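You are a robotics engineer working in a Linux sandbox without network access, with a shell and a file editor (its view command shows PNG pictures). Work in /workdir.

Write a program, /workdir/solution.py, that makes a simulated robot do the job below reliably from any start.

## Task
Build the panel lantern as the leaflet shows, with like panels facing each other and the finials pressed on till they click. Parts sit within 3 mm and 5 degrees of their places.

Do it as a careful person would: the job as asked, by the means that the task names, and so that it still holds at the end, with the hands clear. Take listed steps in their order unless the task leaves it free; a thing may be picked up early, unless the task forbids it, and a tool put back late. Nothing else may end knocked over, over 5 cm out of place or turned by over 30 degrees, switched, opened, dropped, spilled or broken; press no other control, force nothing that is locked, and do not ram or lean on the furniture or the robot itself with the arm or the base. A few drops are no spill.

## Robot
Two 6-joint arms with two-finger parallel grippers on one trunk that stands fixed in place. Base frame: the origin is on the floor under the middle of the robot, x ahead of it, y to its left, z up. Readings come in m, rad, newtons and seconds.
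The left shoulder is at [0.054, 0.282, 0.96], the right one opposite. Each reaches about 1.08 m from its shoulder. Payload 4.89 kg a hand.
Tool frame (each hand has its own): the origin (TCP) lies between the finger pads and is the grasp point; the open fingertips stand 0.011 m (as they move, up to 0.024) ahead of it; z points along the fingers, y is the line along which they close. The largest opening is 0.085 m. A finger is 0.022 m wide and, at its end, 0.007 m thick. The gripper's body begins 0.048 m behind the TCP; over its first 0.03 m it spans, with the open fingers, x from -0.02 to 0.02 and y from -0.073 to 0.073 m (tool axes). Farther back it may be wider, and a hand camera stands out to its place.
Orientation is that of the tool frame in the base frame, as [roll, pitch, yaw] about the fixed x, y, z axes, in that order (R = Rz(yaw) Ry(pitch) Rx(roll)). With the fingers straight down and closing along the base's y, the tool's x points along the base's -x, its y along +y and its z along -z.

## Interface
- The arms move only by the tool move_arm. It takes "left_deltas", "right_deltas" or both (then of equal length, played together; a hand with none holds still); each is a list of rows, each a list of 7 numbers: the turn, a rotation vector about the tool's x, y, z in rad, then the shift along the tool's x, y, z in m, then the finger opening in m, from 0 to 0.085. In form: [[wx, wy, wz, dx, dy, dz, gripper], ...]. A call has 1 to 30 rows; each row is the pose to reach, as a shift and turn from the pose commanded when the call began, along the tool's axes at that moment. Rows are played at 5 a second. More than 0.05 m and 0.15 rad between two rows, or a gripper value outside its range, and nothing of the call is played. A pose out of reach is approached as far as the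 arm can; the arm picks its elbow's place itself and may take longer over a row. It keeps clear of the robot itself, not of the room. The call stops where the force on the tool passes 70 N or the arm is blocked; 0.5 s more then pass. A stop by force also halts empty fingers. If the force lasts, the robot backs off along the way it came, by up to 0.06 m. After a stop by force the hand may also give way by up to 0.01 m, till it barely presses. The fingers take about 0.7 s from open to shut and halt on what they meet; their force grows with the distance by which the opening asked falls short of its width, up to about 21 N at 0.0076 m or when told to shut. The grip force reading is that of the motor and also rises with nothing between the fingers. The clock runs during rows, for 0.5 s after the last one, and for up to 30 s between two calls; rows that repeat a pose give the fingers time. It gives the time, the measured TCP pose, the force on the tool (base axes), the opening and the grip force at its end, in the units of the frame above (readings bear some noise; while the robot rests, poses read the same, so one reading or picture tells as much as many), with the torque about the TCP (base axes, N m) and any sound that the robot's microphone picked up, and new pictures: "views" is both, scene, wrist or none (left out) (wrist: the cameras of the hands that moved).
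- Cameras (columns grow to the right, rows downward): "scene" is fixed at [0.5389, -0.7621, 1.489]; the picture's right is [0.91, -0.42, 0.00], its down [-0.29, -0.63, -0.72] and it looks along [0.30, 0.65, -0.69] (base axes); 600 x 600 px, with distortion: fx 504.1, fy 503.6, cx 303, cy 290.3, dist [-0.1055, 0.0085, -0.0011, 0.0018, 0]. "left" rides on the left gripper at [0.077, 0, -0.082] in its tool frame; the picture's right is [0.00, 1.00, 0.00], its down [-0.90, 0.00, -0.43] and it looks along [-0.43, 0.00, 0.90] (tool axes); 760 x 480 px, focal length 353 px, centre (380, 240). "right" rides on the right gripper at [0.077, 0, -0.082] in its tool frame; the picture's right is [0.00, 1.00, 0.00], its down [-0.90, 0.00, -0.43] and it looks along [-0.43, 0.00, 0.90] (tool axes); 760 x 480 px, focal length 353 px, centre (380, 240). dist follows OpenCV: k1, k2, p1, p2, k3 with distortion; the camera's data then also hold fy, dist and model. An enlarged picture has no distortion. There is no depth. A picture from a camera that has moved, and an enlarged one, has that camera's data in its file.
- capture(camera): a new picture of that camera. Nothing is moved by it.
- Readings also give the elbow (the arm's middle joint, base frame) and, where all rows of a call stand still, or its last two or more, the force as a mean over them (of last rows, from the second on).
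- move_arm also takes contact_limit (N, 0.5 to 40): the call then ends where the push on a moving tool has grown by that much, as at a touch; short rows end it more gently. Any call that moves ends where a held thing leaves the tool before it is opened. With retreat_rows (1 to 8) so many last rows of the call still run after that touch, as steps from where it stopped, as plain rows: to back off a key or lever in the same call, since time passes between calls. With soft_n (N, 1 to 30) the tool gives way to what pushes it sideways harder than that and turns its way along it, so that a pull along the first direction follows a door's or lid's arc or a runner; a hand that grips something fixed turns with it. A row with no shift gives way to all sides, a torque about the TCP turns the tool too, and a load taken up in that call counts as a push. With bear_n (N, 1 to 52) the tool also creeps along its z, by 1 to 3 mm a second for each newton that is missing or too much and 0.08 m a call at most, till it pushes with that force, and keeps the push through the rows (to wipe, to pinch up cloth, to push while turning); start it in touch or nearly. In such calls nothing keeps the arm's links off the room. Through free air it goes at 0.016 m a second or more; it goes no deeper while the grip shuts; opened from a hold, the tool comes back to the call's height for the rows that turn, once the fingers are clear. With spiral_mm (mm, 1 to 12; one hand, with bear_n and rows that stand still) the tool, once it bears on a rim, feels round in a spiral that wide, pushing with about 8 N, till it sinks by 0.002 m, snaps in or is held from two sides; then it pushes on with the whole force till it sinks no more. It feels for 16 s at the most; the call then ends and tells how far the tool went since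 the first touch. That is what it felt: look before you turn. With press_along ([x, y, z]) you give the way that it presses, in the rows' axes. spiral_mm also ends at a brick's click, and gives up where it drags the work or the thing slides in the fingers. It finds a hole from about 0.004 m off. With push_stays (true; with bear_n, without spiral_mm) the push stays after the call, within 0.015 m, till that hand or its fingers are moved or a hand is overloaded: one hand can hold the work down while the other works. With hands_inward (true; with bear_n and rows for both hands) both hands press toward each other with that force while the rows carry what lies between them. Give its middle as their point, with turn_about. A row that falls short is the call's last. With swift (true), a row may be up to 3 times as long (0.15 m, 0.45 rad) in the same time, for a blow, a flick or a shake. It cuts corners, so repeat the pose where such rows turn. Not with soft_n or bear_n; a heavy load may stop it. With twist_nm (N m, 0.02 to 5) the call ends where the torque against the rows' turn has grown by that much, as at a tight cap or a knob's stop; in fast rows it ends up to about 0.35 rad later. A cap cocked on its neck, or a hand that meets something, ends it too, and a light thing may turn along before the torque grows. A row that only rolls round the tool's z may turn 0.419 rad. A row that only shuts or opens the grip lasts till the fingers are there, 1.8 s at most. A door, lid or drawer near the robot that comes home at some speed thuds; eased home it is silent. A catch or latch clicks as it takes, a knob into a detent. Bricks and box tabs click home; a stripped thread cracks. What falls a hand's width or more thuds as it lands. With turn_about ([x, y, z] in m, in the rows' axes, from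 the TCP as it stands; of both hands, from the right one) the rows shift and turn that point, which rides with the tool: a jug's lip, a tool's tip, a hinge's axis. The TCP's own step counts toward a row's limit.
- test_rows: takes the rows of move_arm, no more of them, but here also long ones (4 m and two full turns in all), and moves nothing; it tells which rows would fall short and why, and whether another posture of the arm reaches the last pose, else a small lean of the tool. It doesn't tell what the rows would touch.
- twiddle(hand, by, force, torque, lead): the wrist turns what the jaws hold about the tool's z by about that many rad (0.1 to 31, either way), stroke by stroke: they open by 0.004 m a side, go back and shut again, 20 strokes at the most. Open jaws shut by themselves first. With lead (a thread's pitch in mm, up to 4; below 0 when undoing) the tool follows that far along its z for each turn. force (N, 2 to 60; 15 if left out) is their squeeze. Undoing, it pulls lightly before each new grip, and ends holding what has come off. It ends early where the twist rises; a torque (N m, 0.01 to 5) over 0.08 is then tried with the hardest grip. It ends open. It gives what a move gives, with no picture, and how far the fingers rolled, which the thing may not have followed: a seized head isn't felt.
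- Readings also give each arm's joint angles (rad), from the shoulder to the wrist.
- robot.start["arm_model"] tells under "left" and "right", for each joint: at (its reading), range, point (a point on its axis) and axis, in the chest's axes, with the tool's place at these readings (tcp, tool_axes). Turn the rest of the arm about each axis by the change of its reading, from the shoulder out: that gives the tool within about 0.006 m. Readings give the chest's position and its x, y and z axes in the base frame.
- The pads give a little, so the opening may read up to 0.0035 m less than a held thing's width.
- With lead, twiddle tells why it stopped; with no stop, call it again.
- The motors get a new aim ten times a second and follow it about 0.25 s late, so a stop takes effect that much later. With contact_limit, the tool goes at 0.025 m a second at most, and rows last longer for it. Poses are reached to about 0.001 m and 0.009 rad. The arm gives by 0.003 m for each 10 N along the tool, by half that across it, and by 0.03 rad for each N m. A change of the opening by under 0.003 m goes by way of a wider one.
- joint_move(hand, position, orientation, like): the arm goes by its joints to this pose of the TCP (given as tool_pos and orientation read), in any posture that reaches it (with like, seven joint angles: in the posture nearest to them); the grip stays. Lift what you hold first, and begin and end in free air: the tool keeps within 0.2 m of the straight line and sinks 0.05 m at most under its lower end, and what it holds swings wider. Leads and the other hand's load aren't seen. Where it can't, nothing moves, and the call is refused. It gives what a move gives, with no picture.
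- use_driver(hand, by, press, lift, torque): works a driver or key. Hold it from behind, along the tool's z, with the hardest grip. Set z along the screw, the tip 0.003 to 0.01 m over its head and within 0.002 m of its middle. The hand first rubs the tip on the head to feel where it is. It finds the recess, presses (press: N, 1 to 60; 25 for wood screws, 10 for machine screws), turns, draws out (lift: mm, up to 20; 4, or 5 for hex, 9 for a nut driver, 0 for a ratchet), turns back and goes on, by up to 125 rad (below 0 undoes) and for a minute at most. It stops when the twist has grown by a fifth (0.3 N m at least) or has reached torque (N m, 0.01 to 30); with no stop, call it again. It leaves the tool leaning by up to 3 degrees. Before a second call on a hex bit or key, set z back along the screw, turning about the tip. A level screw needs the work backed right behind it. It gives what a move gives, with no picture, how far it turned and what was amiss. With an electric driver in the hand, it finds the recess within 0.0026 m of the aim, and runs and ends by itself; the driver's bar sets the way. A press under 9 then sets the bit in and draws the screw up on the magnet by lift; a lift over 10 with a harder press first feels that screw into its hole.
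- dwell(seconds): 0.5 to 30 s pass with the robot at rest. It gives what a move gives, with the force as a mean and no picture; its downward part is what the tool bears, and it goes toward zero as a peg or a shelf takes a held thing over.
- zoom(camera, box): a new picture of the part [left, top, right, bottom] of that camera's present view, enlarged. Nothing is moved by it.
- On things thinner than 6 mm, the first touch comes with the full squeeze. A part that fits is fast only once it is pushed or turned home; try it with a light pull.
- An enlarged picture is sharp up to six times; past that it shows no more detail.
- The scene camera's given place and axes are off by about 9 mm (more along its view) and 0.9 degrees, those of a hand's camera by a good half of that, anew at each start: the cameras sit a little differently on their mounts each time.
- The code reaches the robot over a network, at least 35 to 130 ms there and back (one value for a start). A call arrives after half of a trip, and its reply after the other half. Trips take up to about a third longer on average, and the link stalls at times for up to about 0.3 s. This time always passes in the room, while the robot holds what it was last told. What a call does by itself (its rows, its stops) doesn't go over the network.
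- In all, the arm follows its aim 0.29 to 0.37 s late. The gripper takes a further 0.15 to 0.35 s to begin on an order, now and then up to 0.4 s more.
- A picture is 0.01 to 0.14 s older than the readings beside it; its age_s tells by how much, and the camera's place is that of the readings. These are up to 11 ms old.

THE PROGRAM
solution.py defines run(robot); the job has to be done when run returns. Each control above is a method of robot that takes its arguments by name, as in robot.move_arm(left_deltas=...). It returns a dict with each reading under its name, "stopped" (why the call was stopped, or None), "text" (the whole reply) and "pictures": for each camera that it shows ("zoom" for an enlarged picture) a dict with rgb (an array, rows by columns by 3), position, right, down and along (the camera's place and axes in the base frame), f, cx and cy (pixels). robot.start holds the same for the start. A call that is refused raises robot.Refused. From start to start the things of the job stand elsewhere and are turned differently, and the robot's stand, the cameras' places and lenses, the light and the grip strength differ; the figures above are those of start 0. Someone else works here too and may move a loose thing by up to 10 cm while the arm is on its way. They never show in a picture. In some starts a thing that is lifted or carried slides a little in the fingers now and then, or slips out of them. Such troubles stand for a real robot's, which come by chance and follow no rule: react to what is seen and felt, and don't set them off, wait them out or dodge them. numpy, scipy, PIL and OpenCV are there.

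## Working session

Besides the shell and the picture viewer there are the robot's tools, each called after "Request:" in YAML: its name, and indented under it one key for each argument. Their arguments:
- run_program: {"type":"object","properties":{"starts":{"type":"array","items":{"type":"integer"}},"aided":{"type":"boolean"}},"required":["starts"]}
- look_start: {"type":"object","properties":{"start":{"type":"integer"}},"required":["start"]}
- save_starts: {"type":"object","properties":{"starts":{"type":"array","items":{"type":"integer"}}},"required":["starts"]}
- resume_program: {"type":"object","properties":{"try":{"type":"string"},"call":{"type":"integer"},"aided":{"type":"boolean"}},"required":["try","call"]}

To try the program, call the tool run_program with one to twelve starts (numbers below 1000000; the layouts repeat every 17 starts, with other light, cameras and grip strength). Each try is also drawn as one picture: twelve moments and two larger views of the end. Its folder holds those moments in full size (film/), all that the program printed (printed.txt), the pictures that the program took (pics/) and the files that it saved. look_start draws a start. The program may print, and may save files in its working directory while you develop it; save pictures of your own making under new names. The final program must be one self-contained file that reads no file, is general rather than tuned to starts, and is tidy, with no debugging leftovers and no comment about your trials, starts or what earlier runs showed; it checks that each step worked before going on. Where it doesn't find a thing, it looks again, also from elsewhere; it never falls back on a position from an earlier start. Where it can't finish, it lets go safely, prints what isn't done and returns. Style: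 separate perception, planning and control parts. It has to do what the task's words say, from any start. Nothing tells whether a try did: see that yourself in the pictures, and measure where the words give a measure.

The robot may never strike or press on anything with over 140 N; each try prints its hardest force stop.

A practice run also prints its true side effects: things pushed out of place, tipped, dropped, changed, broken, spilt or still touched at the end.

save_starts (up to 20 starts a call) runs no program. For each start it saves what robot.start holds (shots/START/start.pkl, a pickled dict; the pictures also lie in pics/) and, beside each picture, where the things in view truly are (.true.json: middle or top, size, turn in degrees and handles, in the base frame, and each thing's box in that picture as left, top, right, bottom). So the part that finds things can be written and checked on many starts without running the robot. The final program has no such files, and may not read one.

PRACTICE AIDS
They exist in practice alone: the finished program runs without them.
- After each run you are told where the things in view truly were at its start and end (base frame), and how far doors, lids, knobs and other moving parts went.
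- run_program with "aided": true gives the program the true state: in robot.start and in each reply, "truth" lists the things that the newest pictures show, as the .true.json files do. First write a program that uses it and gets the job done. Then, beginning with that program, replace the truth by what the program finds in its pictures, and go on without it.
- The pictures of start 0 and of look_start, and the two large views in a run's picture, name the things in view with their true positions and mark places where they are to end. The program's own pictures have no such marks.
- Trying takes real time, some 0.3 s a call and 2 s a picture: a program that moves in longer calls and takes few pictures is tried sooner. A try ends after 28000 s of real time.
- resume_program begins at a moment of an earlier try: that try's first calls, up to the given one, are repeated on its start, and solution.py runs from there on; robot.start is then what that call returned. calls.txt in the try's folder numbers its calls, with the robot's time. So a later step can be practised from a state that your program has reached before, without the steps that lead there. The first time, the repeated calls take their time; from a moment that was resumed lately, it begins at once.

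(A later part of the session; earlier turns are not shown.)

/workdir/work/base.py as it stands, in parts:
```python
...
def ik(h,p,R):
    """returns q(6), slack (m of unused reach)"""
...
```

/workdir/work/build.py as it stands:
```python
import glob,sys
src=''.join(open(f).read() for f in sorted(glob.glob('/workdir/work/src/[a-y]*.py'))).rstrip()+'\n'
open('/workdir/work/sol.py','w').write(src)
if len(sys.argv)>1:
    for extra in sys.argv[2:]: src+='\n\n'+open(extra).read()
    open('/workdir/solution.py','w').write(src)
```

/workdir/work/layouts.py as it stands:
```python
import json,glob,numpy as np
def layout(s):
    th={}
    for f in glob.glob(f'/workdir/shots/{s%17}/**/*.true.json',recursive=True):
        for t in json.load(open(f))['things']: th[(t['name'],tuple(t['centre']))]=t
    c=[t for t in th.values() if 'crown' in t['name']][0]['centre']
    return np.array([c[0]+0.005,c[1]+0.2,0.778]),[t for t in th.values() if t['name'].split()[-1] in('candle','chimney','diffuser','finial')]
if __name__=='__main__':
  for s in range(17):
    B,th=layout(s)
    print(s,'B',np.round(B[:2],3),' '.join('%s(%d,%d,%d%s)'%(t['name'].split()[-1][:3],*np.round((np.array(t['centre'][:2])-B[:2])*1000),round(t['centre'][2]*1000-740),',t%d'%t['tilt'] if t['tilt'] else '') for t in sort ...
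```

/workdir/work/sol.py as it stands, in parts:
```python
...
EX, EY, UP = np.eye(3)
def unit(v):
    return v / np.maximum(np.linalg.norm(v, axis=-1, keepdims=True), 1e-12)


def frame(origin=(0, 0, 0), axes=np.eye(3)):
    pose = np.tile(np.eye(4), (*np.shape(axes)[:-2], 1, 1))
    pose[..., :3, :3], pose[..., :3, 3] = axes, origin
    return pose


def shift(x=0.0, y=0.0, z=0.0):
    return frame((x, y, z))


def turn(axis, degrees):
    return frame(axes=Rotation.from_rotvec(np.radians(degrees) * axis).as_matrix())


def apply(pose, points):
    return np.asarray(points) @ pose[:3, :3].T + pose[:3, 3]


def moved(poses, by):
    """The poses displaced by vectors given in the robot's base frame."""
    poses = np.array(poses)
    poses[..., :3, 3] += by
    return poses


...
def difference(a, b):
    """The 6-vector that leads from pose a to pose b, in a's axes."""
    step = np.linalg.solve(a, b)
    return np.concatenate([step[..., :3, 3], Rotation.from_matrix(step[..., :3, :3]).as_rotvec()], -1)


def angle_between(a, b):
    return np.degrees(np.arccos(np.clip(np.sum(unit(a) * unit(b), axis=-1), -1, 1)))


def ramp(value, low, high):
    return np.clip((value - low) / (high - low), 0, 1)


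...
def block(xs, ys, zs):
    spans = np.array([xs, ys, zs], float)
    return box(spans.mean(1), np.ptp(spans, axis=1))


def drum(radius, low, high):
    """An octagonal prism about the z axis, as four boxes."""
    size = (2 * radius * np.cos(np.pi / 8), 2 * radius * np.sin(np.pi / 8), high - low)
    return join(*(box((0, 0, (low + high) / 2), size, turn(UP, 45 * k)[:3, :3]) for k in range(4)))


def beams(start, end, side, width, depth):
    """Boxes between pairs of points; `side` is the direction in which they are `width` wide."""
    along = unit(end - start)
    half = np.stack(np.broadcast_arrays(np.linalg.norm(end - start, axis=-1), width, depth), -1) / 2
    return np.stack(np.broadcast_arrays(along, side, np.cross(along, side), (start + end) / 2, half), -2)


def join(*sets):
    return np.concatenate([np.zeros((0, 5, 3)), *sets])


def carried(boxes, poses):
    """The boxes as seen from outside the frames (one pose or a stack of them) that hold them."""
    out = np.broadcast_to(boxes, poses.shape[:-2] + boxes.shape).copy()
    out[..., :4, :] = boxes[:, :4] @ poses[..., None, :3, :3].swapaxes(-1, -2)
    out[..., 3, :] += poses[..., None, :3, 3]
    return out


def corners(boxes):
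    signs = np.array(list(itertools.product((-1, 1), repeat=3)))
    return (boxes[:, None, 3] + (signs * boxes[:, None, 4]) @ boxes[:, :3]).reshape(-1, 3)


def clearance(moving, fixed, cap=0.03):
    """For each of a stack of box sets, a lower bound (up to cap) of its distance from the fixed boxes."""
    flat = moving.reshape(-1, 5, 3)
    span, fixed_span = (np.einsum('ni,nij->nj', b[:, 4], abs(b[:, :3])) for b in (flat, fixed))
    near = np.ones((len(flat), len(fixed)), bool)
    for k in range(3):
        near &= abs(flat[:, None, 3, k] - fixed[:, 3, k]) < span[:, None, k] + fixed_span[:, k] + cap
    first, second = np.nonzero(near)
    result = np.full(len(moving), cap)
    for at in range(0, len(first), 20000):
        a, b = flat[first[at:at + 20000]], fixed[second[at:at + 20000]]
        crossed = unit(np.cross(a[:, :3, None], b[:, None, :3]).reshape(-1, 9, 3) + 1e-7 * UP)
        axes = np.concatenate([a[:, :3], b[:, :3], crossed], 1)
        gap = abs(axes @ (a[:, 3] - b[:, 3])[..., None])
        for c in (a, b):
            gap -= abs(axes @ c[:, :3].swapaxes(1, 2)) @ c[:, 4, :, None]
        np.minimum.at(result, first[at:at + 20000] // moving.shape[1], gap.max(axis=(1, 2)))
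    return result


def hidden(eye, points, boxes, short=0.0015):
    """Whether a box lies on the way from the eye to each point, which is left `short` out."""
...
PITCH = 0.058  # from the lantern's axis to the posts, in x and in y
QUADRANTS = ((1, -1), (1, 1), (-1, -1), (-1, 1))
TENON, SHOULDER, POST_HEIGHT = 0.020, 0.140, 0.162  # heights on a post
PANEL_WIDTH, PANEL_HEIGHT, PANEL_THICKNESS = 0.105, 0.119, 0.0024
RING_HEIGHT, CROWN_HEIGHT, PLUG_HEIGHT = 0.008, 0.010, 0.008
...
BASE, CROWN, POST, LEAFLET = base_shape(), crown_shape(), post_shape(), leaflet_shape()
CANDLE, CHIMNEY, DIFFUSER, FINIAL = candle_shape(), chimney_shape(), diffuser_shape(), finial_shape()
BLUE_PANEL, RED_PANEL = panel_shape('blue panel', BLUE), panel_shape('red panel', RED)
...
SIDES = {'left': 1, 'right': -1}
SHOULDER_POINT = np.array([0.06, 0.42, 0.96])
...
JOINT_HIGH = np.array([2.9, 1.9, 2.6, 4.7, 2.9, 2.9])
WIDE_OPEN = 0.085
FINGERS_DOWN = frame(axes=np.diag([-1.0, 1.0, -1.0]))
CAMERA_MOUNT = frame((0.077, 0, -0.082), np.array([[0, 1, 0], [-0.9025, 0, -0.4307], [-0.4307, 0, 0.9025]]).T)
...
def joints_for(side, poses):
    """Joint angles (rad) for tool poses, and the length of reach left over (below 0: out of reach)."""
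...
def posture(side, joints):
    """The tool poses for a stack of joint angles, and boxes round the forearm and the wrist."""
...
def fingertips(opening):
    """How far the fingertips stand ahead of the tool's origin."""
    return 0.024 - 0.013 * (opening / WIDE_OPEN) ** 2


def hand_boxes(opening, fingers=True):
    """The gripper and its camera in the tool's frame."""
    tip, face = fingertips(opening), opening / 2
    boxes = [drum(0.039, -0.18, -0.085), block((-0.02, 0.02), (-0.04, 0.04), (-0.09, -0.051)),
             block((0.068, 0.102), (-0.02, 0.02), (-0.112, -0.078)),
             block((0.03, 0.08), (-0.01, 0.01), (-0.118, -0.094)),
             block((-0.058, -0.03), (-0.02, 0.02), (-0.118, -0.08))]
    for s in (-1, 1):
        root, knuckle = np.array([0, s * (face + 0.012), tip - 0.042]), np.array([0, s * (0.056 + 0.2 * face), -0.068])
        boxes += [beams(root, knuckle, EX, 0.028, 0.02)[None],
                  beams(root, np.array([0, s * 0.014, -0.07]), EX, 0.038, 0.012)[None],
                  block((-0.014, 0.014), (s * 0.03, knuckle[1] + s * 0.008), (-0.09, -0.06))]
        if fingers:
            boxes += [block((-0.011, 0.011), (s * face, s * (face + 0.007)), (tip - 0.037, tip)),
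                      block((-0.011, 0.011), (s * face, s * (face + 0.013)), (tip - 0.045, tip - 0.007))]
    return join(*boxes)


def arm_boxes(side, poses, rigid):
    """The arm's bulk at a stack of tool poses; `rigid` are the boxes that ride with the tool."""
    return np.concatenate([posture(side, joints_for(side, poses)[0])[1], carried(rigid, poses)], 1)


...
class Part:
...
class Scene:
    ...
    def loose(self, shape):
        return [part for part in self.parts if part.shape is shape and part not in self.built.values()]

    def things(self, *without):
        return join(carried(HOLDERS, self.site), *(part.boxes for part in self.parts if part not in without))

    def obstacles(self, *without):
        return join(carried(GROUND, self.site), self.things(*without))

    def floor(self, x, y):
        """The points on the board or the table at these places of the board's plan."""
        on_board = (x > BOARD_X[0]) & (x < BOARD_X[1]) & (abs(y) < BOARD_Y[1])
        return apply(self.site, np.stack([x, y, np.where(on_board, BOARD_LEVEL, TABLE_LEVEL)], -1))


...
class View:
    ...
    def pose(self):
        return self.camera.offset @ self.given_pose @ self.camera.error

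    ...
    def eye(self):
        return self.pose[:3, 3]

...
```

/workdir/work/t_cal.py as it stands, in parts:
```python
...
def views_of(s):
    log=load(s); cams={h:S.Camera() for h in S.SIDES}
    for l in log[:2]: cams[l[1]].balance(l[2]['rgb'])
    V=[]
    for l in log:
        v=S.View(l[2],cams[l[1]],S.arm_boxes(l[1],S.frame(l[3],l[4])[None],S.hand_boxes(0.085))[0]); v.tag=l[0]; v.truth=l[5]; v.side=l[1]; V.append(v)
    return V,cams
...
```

```bash
cd /workdir/work; export OMP_NUM_THREADS=1; cat > src/e1_grasps.py <<'EOF'
# ======================================================================================
# Planning: where the parts belong, and how to take them there
# ======================================================================================

BUILD_ORDER = [(CANDLE, 0), (CHIMNEY, 0), *((POST, k) for k in range(4)), (BLUE_PANEL, 0), (BLUE_PANEL, 1),
               (RED_PANEL, 2), (RED_PANEL, 3), (CROWN, 0), (DIFFUSER, 0), *((FINIAL, k) for k in range(4))]
SLOTS = ((0, 1), (2, 3), (0, 2), (1, 3))  # the pairs of posts between which the panels go
PANELS = (BLUE_PANEL, RED_PANEL)
CROWN_LEVEL = SHOULDER - TENON


def drawn_seat(shape, number):
    """A part's place in the frame of the base."""
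    posts = np.multiply(QUADRANTS, PITCH)
    if shape in PANELS:
        a, b = posts[list(SLOTS[number])]
        return shift(*(a + b) / 2) @ turn(UP, 90 * (a[0] == b[0]))
    return {POST: shift(*posts[number], -TENON), CROWN: shift(z=CROWN_LEVEL),
            DIFFUSER: shift(z=CROWN_LEVEL + CROWN_HEIGHT - PLUG_HEIGHT),
            FINIAL: shift(*posts[number], CROWN_LEVEL + CROWN_HEIGHT)}.get(shape, np.eye(4))


def spanning(frame_near, drawn, measured):
    """The frame, shifted and turned on the level, that lays the drawn points best on the measured ones."""
    a, b = (points[:, :2] - points[:, :2].mean(0) for points in (drawn, apply(np.linalg.inv(frame_near), measured)))
    turned = frame_near @ turn(UP, np.degrees(np.arctan2(np.sum(a[:, 0] * b[:, 1] - a[:, 1] * b[:, 0]), np.sum(a * b))))
    return moved(turned, (measured - apply(turned, drawn)).mean(0) * [1, 1, 0])


class Seat:
    """A part's place on the lantern, as given by the parts that are there already."""

    def __init__(self, scene, shape, number):
        self.scene, self.shape, self.number = scene, shape, number
        posts = {CROWN: range(4), FINIAL: [number]}.get(shape, SLOTS[number] if shape in PANELS else [])
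        self.posts = [scene.built[POST, k] for k in posts]
        self.supports = [scene.built[CROWN, 0]] if shape in (DIFFUSER, FINIAL) else [scene.base]
        self.supports += self.posts
        self.drawn_posts = np.array([drawn_seat(POST, k)[:3, 3] for k in posts])

    @property
    def home(self):
        """The part's pose when it is in."""
        frame_below = self.supports[0].pose @ np.linalg.inv(drawn_seat(self.supports[0].shape, 0))
        home = frame_below @ drawn_seat(self.shape, self.number)
        if self.shape is FINIAL:
            return moved(home, (apply(self.posts[0].pose, POST_HEIGHT * UP) - home[:3, 3]) * [1, 1, 0])
        return home

    @property
    def mouth(self):
        """The part's pose when it begins to go in. Posts lean a little, so their tops count."""
        home = self.home
        if self.shape is CROWN or self.shape in PANELS:
            height = POST_HEIGHT if self.shape is CROWN else SHOULDER
            tops = np.array([apply(post.pose, height * UP) for post in self.posts])
            home = spanning(self.scene.base.pose, self.drawn_posts, tops) @ drawn_seat(self.shape, self.number)
        return moved(home, HANDLING[self.shape].depth * UP)

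    @property
    def points(self):
        """The region where the part meets its place, to be looked at."""
        own = corners(self.shape.boxes)
        low, high = own.min(0) - 0.008, own.max(0) + 0.008
        return apply(self.mouth, corners(block((low[0], high[0]), (low[1], high[1]), (-0.005, 0.03))))


@dataclass
class Handling:
    width: float  # of the part between the pads
    depth: float  # by which it sinks into its place
    hover: float  # height over its place at which it is measured
    grips: np.ndarray  # tool poses in the part's frame
    costs: np.ndarray
    drops: np.ndarray  # for each grip, how far above its place the part is let go

    @property
    def opening(self):
        return min(self.width + 0.018, WIDE_OPEN)


def handling(shape, width, depth, hover, tilts, floors, overshoots=(0.009,), spots=(np.eye(4),), drops=(0,)):
    """All grips that lean by one of the tilts, with the pads' lowest corner at one of the floors and
    their tips so far past one of the spots. What comes earlier in each list is preferred."""
    found = []
    for tilt, roll, *options in itertools.product(tilts, (0, 180), *map(enumerate, (floors, overshoots, spots, drops))):
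        ranks, (floor, overshoot, spot, drop) = zip(*options)
        height = floor + overshoot * np.cos(np.radians(tilt)) + FINGER_WIDTH / 2 * np.sin(np.radians(tilt))
        grip = spot @ shift(z=height) @ turn(EY, -tilt) @ FINGERS_DOWN @ turn(UP, roll)
        cost = np.dot(ranks, (0.3, 0.4, 0, 1)) + 12 * abs(spot[0, 3]) + ((tilt - 30) / 55) ** 2
        found.append((grip @ shift(z=overshoot - fingertips(width)), cost, drop))
    grips, costs, drops = map(np.array, zip(*found))
    free = clearance(carried(hand_boxes(width), grips), shape.boxes) > 0.002
    return Handling(width, depth, hover, grips[free], costs[free], drops[free])


HANDLING = {
    CANDLE: handling(CANDLE, 0.038, RING_HEIGHT, 0.025, range(0, 91, 15), [0.0095]),
    CHIMNEY: handling(CHIMNEY, 0.0508, RING_HEIGHT, 0.055, range(0, 91, 15), [0.035]),
    POST: handling(POST, 0.018, TENON, 0.035, (25, 40, 55, 70, 80, 90), (0.105, 0.075), (0.009, 0.004)),
    CROWN: handling(CROWN, 0.033, POST_HEIGHT - SHOULDER, 0.037, range(0, 61, 15), [-0.004], [0],
                    [shift(y=-0.0586), shift(y=0.0586)]),
    DIFFUSER: handling(DIFFUSER, 0.018, PLUG_HEIGHT, 0.028, range(0, 61, 15), [0.012],
                       spots=[turn(UP, heading) for heading in range(0, 90, 15)]),
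    FINIAL: handling(FINIAL, 0.02, 0.012, 0.025, range(0, 91, 15), [0.003], (0.009, 0.006, 0.003)),
    **{panel: handling(panel, PANEL_THICKNESS, CROWN_LEVEL, 0.15, (0, 15, 30, 45, 55, 65, 72, 79),
                       (PANEL_HEIGHT - 0.024, PANEL_HEIGHT - 0.017), spots=[shift(x) for x in (0, -0.015, -0.03)],
                       drops=(0, 0.012, 0.024)) for panel in PANELS}}
LEAST_REACH = 0.004


def withdrawn(poses, share=1.0):
    """The tool poses drawn back and up in the plane of the pads, from where the hand comes to a part."""
    closing = poses[..., :3, 1]
    return moved(poses, 0.06 * share * unit(unit(UP - closing * closing[..., 2:]) - poses[..., :3, 2]))


def reach_cost(slack):
    return np.where(slack > LEAST_REACH, 2 * ramp(slack, 0.06, 0) ** 2, np.inf)


def station_costs(side, poses, shape, rises, obstacles):
    """The cost of taking or leaving a part at each tool pose, with a straight rise to or from it."""
    how, rises = HANDLING[shape], np.multiply.outer(rises, UP)
    shut = np.stack([poses, moved(poses, rises / 4), moved(poses, rises)], 1)
    opened = np.stack([poses, withdrawn(poses, 0.4), withdrawn(poses)], 1)
    costs = reach_cost(joints_for(side, np.concatenate([shut, opened], 1))[1].min(1))
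    for stations, opening in ((opened, how.opening), (shut, how.width)):
        for fingers, least, ample in ((True, 0.0008, 0.005), (False, 0.003, 0.014)):
            live = np.isfinite(costs)
            stack = stations[live].reshape(-1, 4, 4)
            bulk = carried(finger_boxes(opening), stack) if fingers else arm_boxes(side, stack, hand_boxes(opening))
            gaps = clearance(bulk, obstacles, ample).reshape(-1, 3).min(1)
            costs[live] += np.where(gaps > least, (0.3 if fingers else 0.7) * ramp(gaps, ample, least), np.inf)
    return costs


def best_stations(side, shape, poses, chosen, rise, obstacles, drops=0.0):
    """For each chosen grip, the best tool pose at a part in any of these equivalent poses, and its cost."""
    tools = poses[None] @ HANDLING[shape].grips[chosen, None]
    drops = np.broadcast_to(np.reshape(drops, (-1, 1)), tools.shape[:2])
    tools = moved(tools, drops[..., None] * UP)
    costs = station_costs(side, tools.reshape(-1, 4, 4), shape, rise - drops.ravel(), obstacles).reshape(drops.shape)
    costs += 0.05 * abs(joints_for(side, tools)[0] - joints_for(side, HOMES[side])[0]).sum(-1)
    return tools[np.arange(len(tools)), costs.argmin(1)], costs.min(1)


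def lift_height(part, obstacles):
    """How far a part has to go straight up to be free."""
    heights = np.array([0.02, 0.03, 0.045, 0.06, 0.09, 0.12, 0.15])
    lifted = carried(part.shape.boxes, moved(np.tile(part.pose, (len(heights), 1, 1)), np.outer(heights, UP)))
    return heights[np.argmax(clearance(lifted, obstacles) > 0.006)]


@dataclass
class Transfer:
    cost: float
    side: str
    grip: np.ndarray
    drop: float
    pick: np.ndarray  # tool poses
    place: np.ndarray


def pick_options(part, obstacles):
    """For each arm, the grips by which it can take the part, with their tool poses and costs."""
    how, options = HANDLING[part.shape], {}
    for side in SIDES:
        tools, costs = best_stations(side, part.shape, part.pose @ part.shape.turns, np.arange(len(how.grips)),
                                     lift_height(part, obstacles), obstacles)
        chosen = np.flatnonzero(np.isfinite(costs))
        if len(chosen):
            options[side] = chosen, tools[chosen], costs[chosen] + how.costs[chosen]
    return options


def plan_transfers(shape, options, target, hover, obstacles):
    """The ways to take a part to the target pose with one of its pick options, the best first."""
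    how, transfers = HANDLING[shape], []
    upright = target @ shape.turns[shape.turns[:, 2, 2] > 0]
    for side, (chosen, picks, pick_costs) in options.items():
        places, costs = best_stations(side, shape, upright, chosen, hover, obstacles, how.drops[chosen])
        transfers += [Transfer(cost, side, how.grips[k], how.drops[k], pick, place)
                      for k, pick, place, cost in zip(chosen, picks, places, costs + pick_costs) if np.isfinite(cost)]
    return sorted(transfers, key=lambda transfer: transfer.cost)


def finished_lantern(scene):
    return join(*(carried(shape.boxes, scene.base.pose @ drawn_seat(shape, k)) for shape, k in BUILD_ORDER))


def free_spots(scene, part):
    """Upright poses for the part on the board in front of the base, the most open first."""
    spots = scene.floor(*np.reshape(np.meshgrid((-0.165, -0.135), np.arange(-0.33, 0.09, 0.03)), (2, -1)))
    poses = moved(np.tile(frame(axes=scene.site[:3, :3]), (len(spots), 1, 1)), spots)
    room = clearance(carried(part.shape.boxes, poses), scene.things(part), 0.04)
    order = np.argsort(0.1 * abs(spots[:, 1]) - room)
    return poses[order[room[order] > 0.012]]


EOF
cat > src/e2_paths.py <<'EOF'
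# ======================================================================================
# Planning: ways through the air, and places to look from
# ======================================================================================

HOMES = {side: shift(0.48, 0.52 * sign, 1.12) @ FINGERS_DOWN for side, sign in SIDES.items()}
TRAVEL_MARGIN = 0.018


def distance_between(a, b):
    """A length for the way between poses, in which turns count as they do for the hand's body."""
    step = difference(a, b)
    return np.linalg.norm(step[..., :3], axis=-1) + 0.15 * np.linalg.norm(step[..., 3:], axis=-1)


def swing(side, start, goal, shares):
    """The tool poses and arm boxes at these shares of an even move of the joints."""
    first, last = joints_for(side, np.array([start, goal]))[0]
    return posture(side, first + np.outer(shares, last - first))


def swing_rows(side, start, goal):
    """The poses of a move of the joints that starts and ends gently and keeps the limits of a row."""
    for count in itertools.count(2):
        speeds = np.minimum(3, np.minimum(np.arange(count) + 1, count - np.arange(count)))
        poses = swing(side, start, goal, np.r_[0, np.cumsum(speeds) / speeds.sum()])[0]
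        steps = np.linalg.norm(difference(poses[:-1], poses[1:]).reshape(-1, 2, 3), axis=2)
        if (steps.max(0) < (0.046, 0.14)).all():
            return [*poses[1:-1], goal]


def plan_route(side, start, goal, rigid, obstacles):
    """The poses through which the arm, with these boxes on its tool, swings to the goal, or None."""
    ends = np.array([start, goal])
    end_gaps = clearance(arm_boxes(side, ends, rigid), obstacles)

    def passable(a, b):
        poses, links = swing(side, a, b, np.linspace(0, 1, 2 + int(distance_between(a, b) / 0.015)))
        allowed = np.minimum(end_gaps, 0.8 * end_gaps) - 0.0015 + 0.1 * distance_between(ends, poses[:, None].repeat(2, 1))
        gaps = clearance(np.concatenate([links, carried(rigid, poses)], 1), obstacles, TRAVEL_MARGIN)
        return (gaps >= np.minimum(allowed.min(1), TRAVEL_MARGIN)).all()

    def exits(pose):
        back = unit((SHOULDER_POINT * [1, SIDES[side], 1] - pose[:3, 3]) * [1, 1, 0])
        vias = [moved(pose, up * UP + far * back)
                for up, far in ((0.04, 0), (0.08, 0.015), (0.13, 0.01), (0.13, 0.05), (0.2, 0.08), (0.06, 0.08), (0.16, 0.2))]
        vias.append(pose @ shift(z=-0.1))
        return [pose] + [via for via in vias if joints_for(side, via)[1] > LEAST_REACH and passable(pose, via)]

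    if joints_for(side, goal)[1] < LEAST_REACH / 2:
        return None
    if passable(start, goal):
        return [goal]
    routes = [[start, *middle, goal] for middle in itertools.product(exits(start), exits(goal))]
    routes.sort(key=lambda route: distance_between(np.array(route[:-1]), np.array(route[1:])).sum())
    for _, out, into, _ in routes[1:]:
        if passable(out, into):
            return [pose for pose in (out, into) if pose is not start and pose is not goal] + [goal]
    return None


SIGHT = CAMERA_MOUNT[:3, :3] @ unit(np.array([0, -0.13, 1]))  # a line of sight that the fingers leave free
LOOK_TURNS = np.array([turn(UP, heading) @ turn(EY, -tilt) @ FINGERS_DOWN @ turn(UP, roll)
                       for heading in range(-120, 121, 20) for tilt in (-15, 5, 22, 40, 55, 70)
                       for roll in (0, -50, 50, -95, 95, -140, 140)])


def plan_views(side, now, points, distance, earlier, rigid, obstacles, blockers, steepness=0.35):
    """Tool poses from which the camera sees the points, the best first. They are about that far off,
    at least that steep, and across the earlier lines of sight."""
    ranges = np.repeat([distance, 1.35 * distance], len(LOOK_TURNS))
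    turns = np.tile(LOOK_TURNS, (2, 1, 1))
    sights = turns[:, :3, :3] @ SIGHT
    eyes = points.mean(0) - ranges[:, None] * sights
    poses = moved(turns, eyes - turns[:, :3, :3] @ CAMERA_MOUNT[:3, 3])
    joints, slack = joints_for(side, poses)
    costs = reach_cost(slack - 0.01) / 2 + ranges / distance + 0.1 * abs(joints - joints_for(side, now)[0]).sum(1)
    costs[-sights[:, 2] < steepness] = np.inf
    for sight in earlier:
        costs += 2.5 * (sights @ sight) ** 4
    best = np.argsort(costs)[:min(250, np.isfinite(costs).sum())]
    best = best[clearance(arm_boxes(side, poses[best], rigid), obstacles, 0.022) > 0.02]
    for k in best:
        local = apply(np.linalg.inv(poses[k] @ CAMERA_MOUNT), points)
        outside = (abs(local[:, :2]) > local[:, 2:] * (1.0, 0.64)).any(1)
        costs[k] += 4 * np.mean(outside | hidden(eyes[k], points, join(blockers, carried(rigid, poses[k]))))
    return poses[best[np.argsort(costs[best])]]


class Search:
    """Chooses where to try a part next, from where it has been tried in vain."""

    def __init__(self, spread=0.0007, play=0.0005):
        self.play = play
        self.places = np.random.default_rng(0).standard_t(4, (400, 3)) * [spread, spread, 0]
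        self.weights = np.ones(len(self.places))
        self.offset = np.zeros(3)

    def rule_out(self, offset):
        self.weights *= 1 - 0.9 * np.exp(-np.sum((self.places - offset)[:, :2] ** 2, 1) / self.play ** 2 / 2)
        nearness = np.exp(-np.sum((self.places - self.places[:, None]) ** 2, 2) / self.play ** 2 / 2)
        self.offset = self.places[np.argmax(nearness @ self.weights)]


EOF
python3 - <<'EOF'
p='/workdir/work/src/c1_robot.py'; s=open(p).read()
a=s.index('def hand_boxes'); b=s.index('def arm_boxes')
s=s[:a]+'''def finger_boxes(opening):
    """The outer halves of the fingers, in the tool's frame."""
    tip, face, across = fingertips(opening), opening / 2, (-FINGER_WIDTH / 2, FINGER_WIDTH / 2)
    return join(*(block(across, (s * face, s * (face + thickness)), (tip - back, tip - front))
                  for s in (-1, 1) for thickness, front, back in ((0.007, 0, 0.037), (0.013, 0.007, 0.045))))


def hand_boxes(opening):
    """The rest of the gripper, and its camera."""
    tip, face = fingertips(opening), opening / 2
    boxes = [drum(0.039, -0.18, -0.085), block((-0.02, 0.02), (-0.04, 0.04), (-0.09, -0.051)),
             block((0.068, 0.102), (-0.02, 0.02), (-0.112, -0.078)),
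             block((0.03, 0.08), (-0.01, 0.01), (-0.118, -0.094)),
             block((-0.058, -0.03), (-0.02, 0.02), (-0.118, -0.08))]
    for s in (-1, 1):
        root, knuckle = np.array([0, s * (face + 0.012), tip - 0.042]), np.array([0, s * (0.056 + 0.2 * face), -0.068])
        boxes += [beams(root, knuckle, EX, 0.028, 0.02)[None],
                  beams(root, np.array([0, s * 0.014, -0.07]), EX, 0.038, 0.012)[None],
                  block((-0.014, 0.014), (s * 0.03, knuckle[1] + s * 0.008), (-0.09, -0.06))]
    return join(*boxes)


'''+s[b:]
s=s.replace("WIDE_OPEN = 0.085","WIDE_OPEN, FINGER_WIDTH = 0.085, 0.022")
open(p,'w').write(s)
p='/workdir/work/src/a_geometry.py'; s=open(p).read()
s=s.replace("flat = moving.reshape(-1, 5, 3)","flat = moving.reshape(len(moving) * moving.shape[1], 5, 3)")
open(p,'w').write(s)
p='/workdir/work/t_cal.py'; s=open(p).read()
s=s.replace("S.hand_boxes(0.085))","S.join(S.hand_boxes(0.085),S.finger_boxes(0.085)))")
open(p,'w').write(s)
EOF
python3 build.py; cat > t_plan.py <<'EOF'
import sys,time,numpy as np
sys.path.insert(0,'/workdir/work')
import sol as S, base as Bs
from layouts import layout
np.set_printoptions(suppress=True,precision=3,linewidth=200)
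def mkscene(s):
    B,th=layout(s); sc=S.Scene(S.frame(B)); site=sc.site
    sc.parts+=[S.Part(S.CROWN,site@S.CROWN_REST),S.Part(S.LEAFLET,site@S.shift(0.17,0,S.TABLE_LEVEL))]+[S.Part(S.POST,site@X) for X in S.POST_RESTS]+[S.Part(sh,site@X) for sh,X in zip((S.RED_PANEL,)*2+(S.BLUE_PANEL,)*2,S.PANEL_RESTS)]
    for t in th:
        sh={'candle':S.CANDLE,'chimney':S.CHIMNEY,'diffuser':S.DIFFUSER,'finial':S.FINIAL}[t['name'].split()[-1]]
        R=S.turn(S.UP,t['yaw'])@S.turn(S.EY,t['tilt']) if t['tilt']>60 else S.turn(S.EY,-t['tilt'])@S.turn(S.UP,t['yaw'])
        sc.parts.append(S.Part(sh,S.frame(t['centre'])@R@S.shift(z=-sh.height/2)))
    return sc
if __name__=='__main__':
  for h in S.SIDES:
    P=S.shift(.8,.1,.9)@S.turn(S.UP,20)@S.turn(S.EY,-40)@S.FINGERS_DOWN; q,sl=S.joints_for(h,P); assert np.allclose(q,Bs.ik(h,P[:3,3],P[:3,:3])[0]); assert np.allclose(S.posture(h,q[None])[0][0],P)
  print({k.name:len(v.grips) for k,v in S.HANDLING.items()})
  for s in map(int,sys.argv[1:]):
    sc=mkscene(s); t0=time.time(); print(s,end=': ')
    for shape,k in S.BUILD_ORDER:
        seat=S.Seat(sc,shape,k); how=S.HANDLING[shape]; T=[]
        for part in sorted(sc.loose(shape),key=lambda p:p.pose[0,3] if shape is not S.FINIAL else np.linalg.norm(p.middle-seat.home[:3,3])):
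            ob=sc.obstacles(part); op=S.pick_options(part,ob); T=S.plan_transfers(shape,op,seat.home,how.hover,ob)
            if T: break
        if T:
            t=T[0]; rigid=S.join(S.hand_boxes(how.width),S.finger_boxes(how.width),S.carried(shape.boxes,np.linalg.inv(t.grip)))
            r=S.plan_route(t.side,S.moved(t.pick,S.lift_height(part,ob)*S.UP),S.moved(t.place,(how.hover-t.drop)*S.UP),rigid,ob)
            print('%s%d %s t%d%s c%.1f%s r%s |'%(shape.name[:3],k,t.side[0],round(S.angle_between(t.grip[:3,2],-S.UP)),'^' if t.grip[2,0]>0.01 else '',t.cost,' d%d'%(t.drop*1000) if t.drop else '',len(r) if r else 'NONE'),end=' ')
        else: print(shape.name[:3],k,'NOPLAN(%s) |'%','.join(op),end=' ')
        part.pose=seat.home; sc.built[shape,k]=part
    print('%.0fs'%(time.time()-t0))
EOF
python3 t_plan.py 0 11 1
```

```text
{'candle': 14, 'chimney': 14, 'post': 48, 'crown': 16, 'diffuser': 60, 'finial': 42, 'blue panel': 288, 'red panel': 288}
0: Traceback (most recent call last):
  File "/workdir/work/t_plan.py", line 27, in <module>
    r=S.plan_route(t.side,S.moved(t.pick,S.lift_height(part,ob)*S.UP),S.moved(t.place,(how.hover-t.drop)*S.UP),rigid,ob)
  File "/workdir/work/sol.py", line 1077, in plan_route
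    if passable(start, goal):
       ~~~~~~~~^^^^^^^^^^^^^
  File "/workdir/work/sol.py", line 1064, in passable
    allowed = np.minimum(end_gaps, 0.8 * end_gaps) - 0.0015 + 0.1 * distance_between(ends, poses[:, None].repeat(2, 1))
                                                                    ~~~~~~~~~~~~~~~~^^^^^^^^^^^^^^^^^^^^^^^^^^^^^^^^^^^
  File "/workdir/work/sol.py", line 1037, in distance_between
    step = difference(a, b)
  File "/workdir/work/sol.py", line 62, in difference
    return np.concatenate([step[..., :3, 3], Rotation.from_matrix(step[..., :3, :3]).as_rotvec()], -1)
                                             ~~~~~~~~~~~~~~~~~~~~^^^^^^^^^^^^^^^^^^^
  File "scipy/spatial/transform/_rotation.pyx", line 1128, in scipy.spatial.transform._rotation.Rotation.from_matrix
ValueError: Expected `matrix` to have shape (3, 3) or (N, 3, 3), got (30, 2, 3, 3)
```

```bash
cd /workdir/work; export OMP_NUM_THREADS=1; python3 - <<'EOF'
p='src/e2_paths.py'; s=open(p).read()
s=s.replace('''    step = difference(a, b)
    return np.linalg.norm(step[..., :3], axis=-1) + 0.15 * np.linalg.norm(step[..., 3:], axis=-1)
''','''    cosine = (np.sum(a[..., :3, :3] * b[..., :3, :3], axis=(-1, -2)) - 1) / 2
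    return np.linalg.norm((a - b)[..., :3, 3], axis=-1) + 0.15 * np.arccos(np.clip(cosine, -1, 1))
''').replace("poses[:, None].repeat(2, 1))","poses[:, None])")
open(p,'w').write(s)
EOF
python3 build.py; python3 t_plan.py 0 11 1
```

```text
{'candle': 14, 'chimney': 14, 'post': 48, 'crown': 16, 'diffuser': 60, 'finial': 42, 'blue panel': 288, 'red panel': 288}
0: can0 r t30 c0.8 r2 | chi0 r t45^ c0.6 r3 | pos0 l t55 c1.1 r3 | pos1 l t40 c0.5 r3 | pos2 l t25 c0.4 r3 | pos3 l t25 c0.4 r3 | blu 0 NOPLAN(left) | blu1 l t30 c1.6 r2 | red2 r t30 c0.8 r3 | red3 l t30 c0.7 r2 | cro0 r t30 c0.5 r3 | dif0 r t30 c0.4 r2 | fin0 r t45 c1.1 r3 | fin1 r t45^ c1.6 r3 | fin2 r t30 c0.7 r2 | fin3 r t30 c0.8 r2 | 10s
11: can0 l t30 c0.6 r3 | chi0 r t30 c0.4 r2 | pos0 l t55 c1.1 r3 | pos1 l t40 c0.5 r3 | pos2 l t25 c0.4 r3 | pos3 l t25 c0.4 r3 | blu 0 NOPLAN(left) | blu1 l t30 c1.6 r2 | red2 r t30 c0.8 r3 | red3 l t30 c0.7 r2 | cro0 r t30 c0.5 r3 | dif0 r t30 c0.4 r2 | fin0 r t45 c1.1 r3 | fin1 l t45 c1.1 r3 | fin2 r t30 c0.8 r2 | fin3 r t30 c0.8 r2 | 10s
1: can0 r t30 c0.7 r2 | chi0 r t30 c0.4 r3 | pos0 l t40 c0.5 r3 | pos1 l t25 c0.4 r3 | pos2 l t25 c0.4 r3 | pos3 l t25 c0.4 r3 | blu0 l t65^ c4.5 d12 r2 | blu1 l t30 c0.9 r2 | red2 r t30 c0.7 r3 | red3 l t15 c0.7 r2 | cro0 r t30 c0.4 r3 | dif0 r t30 c0.4 r2 | fin0 r t30 c0.9 r3 | fin1 l t30 c0.8 r3 | fin2 r t15 c0.7 r2 | fin 3 NOPLAN() | 10s
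```

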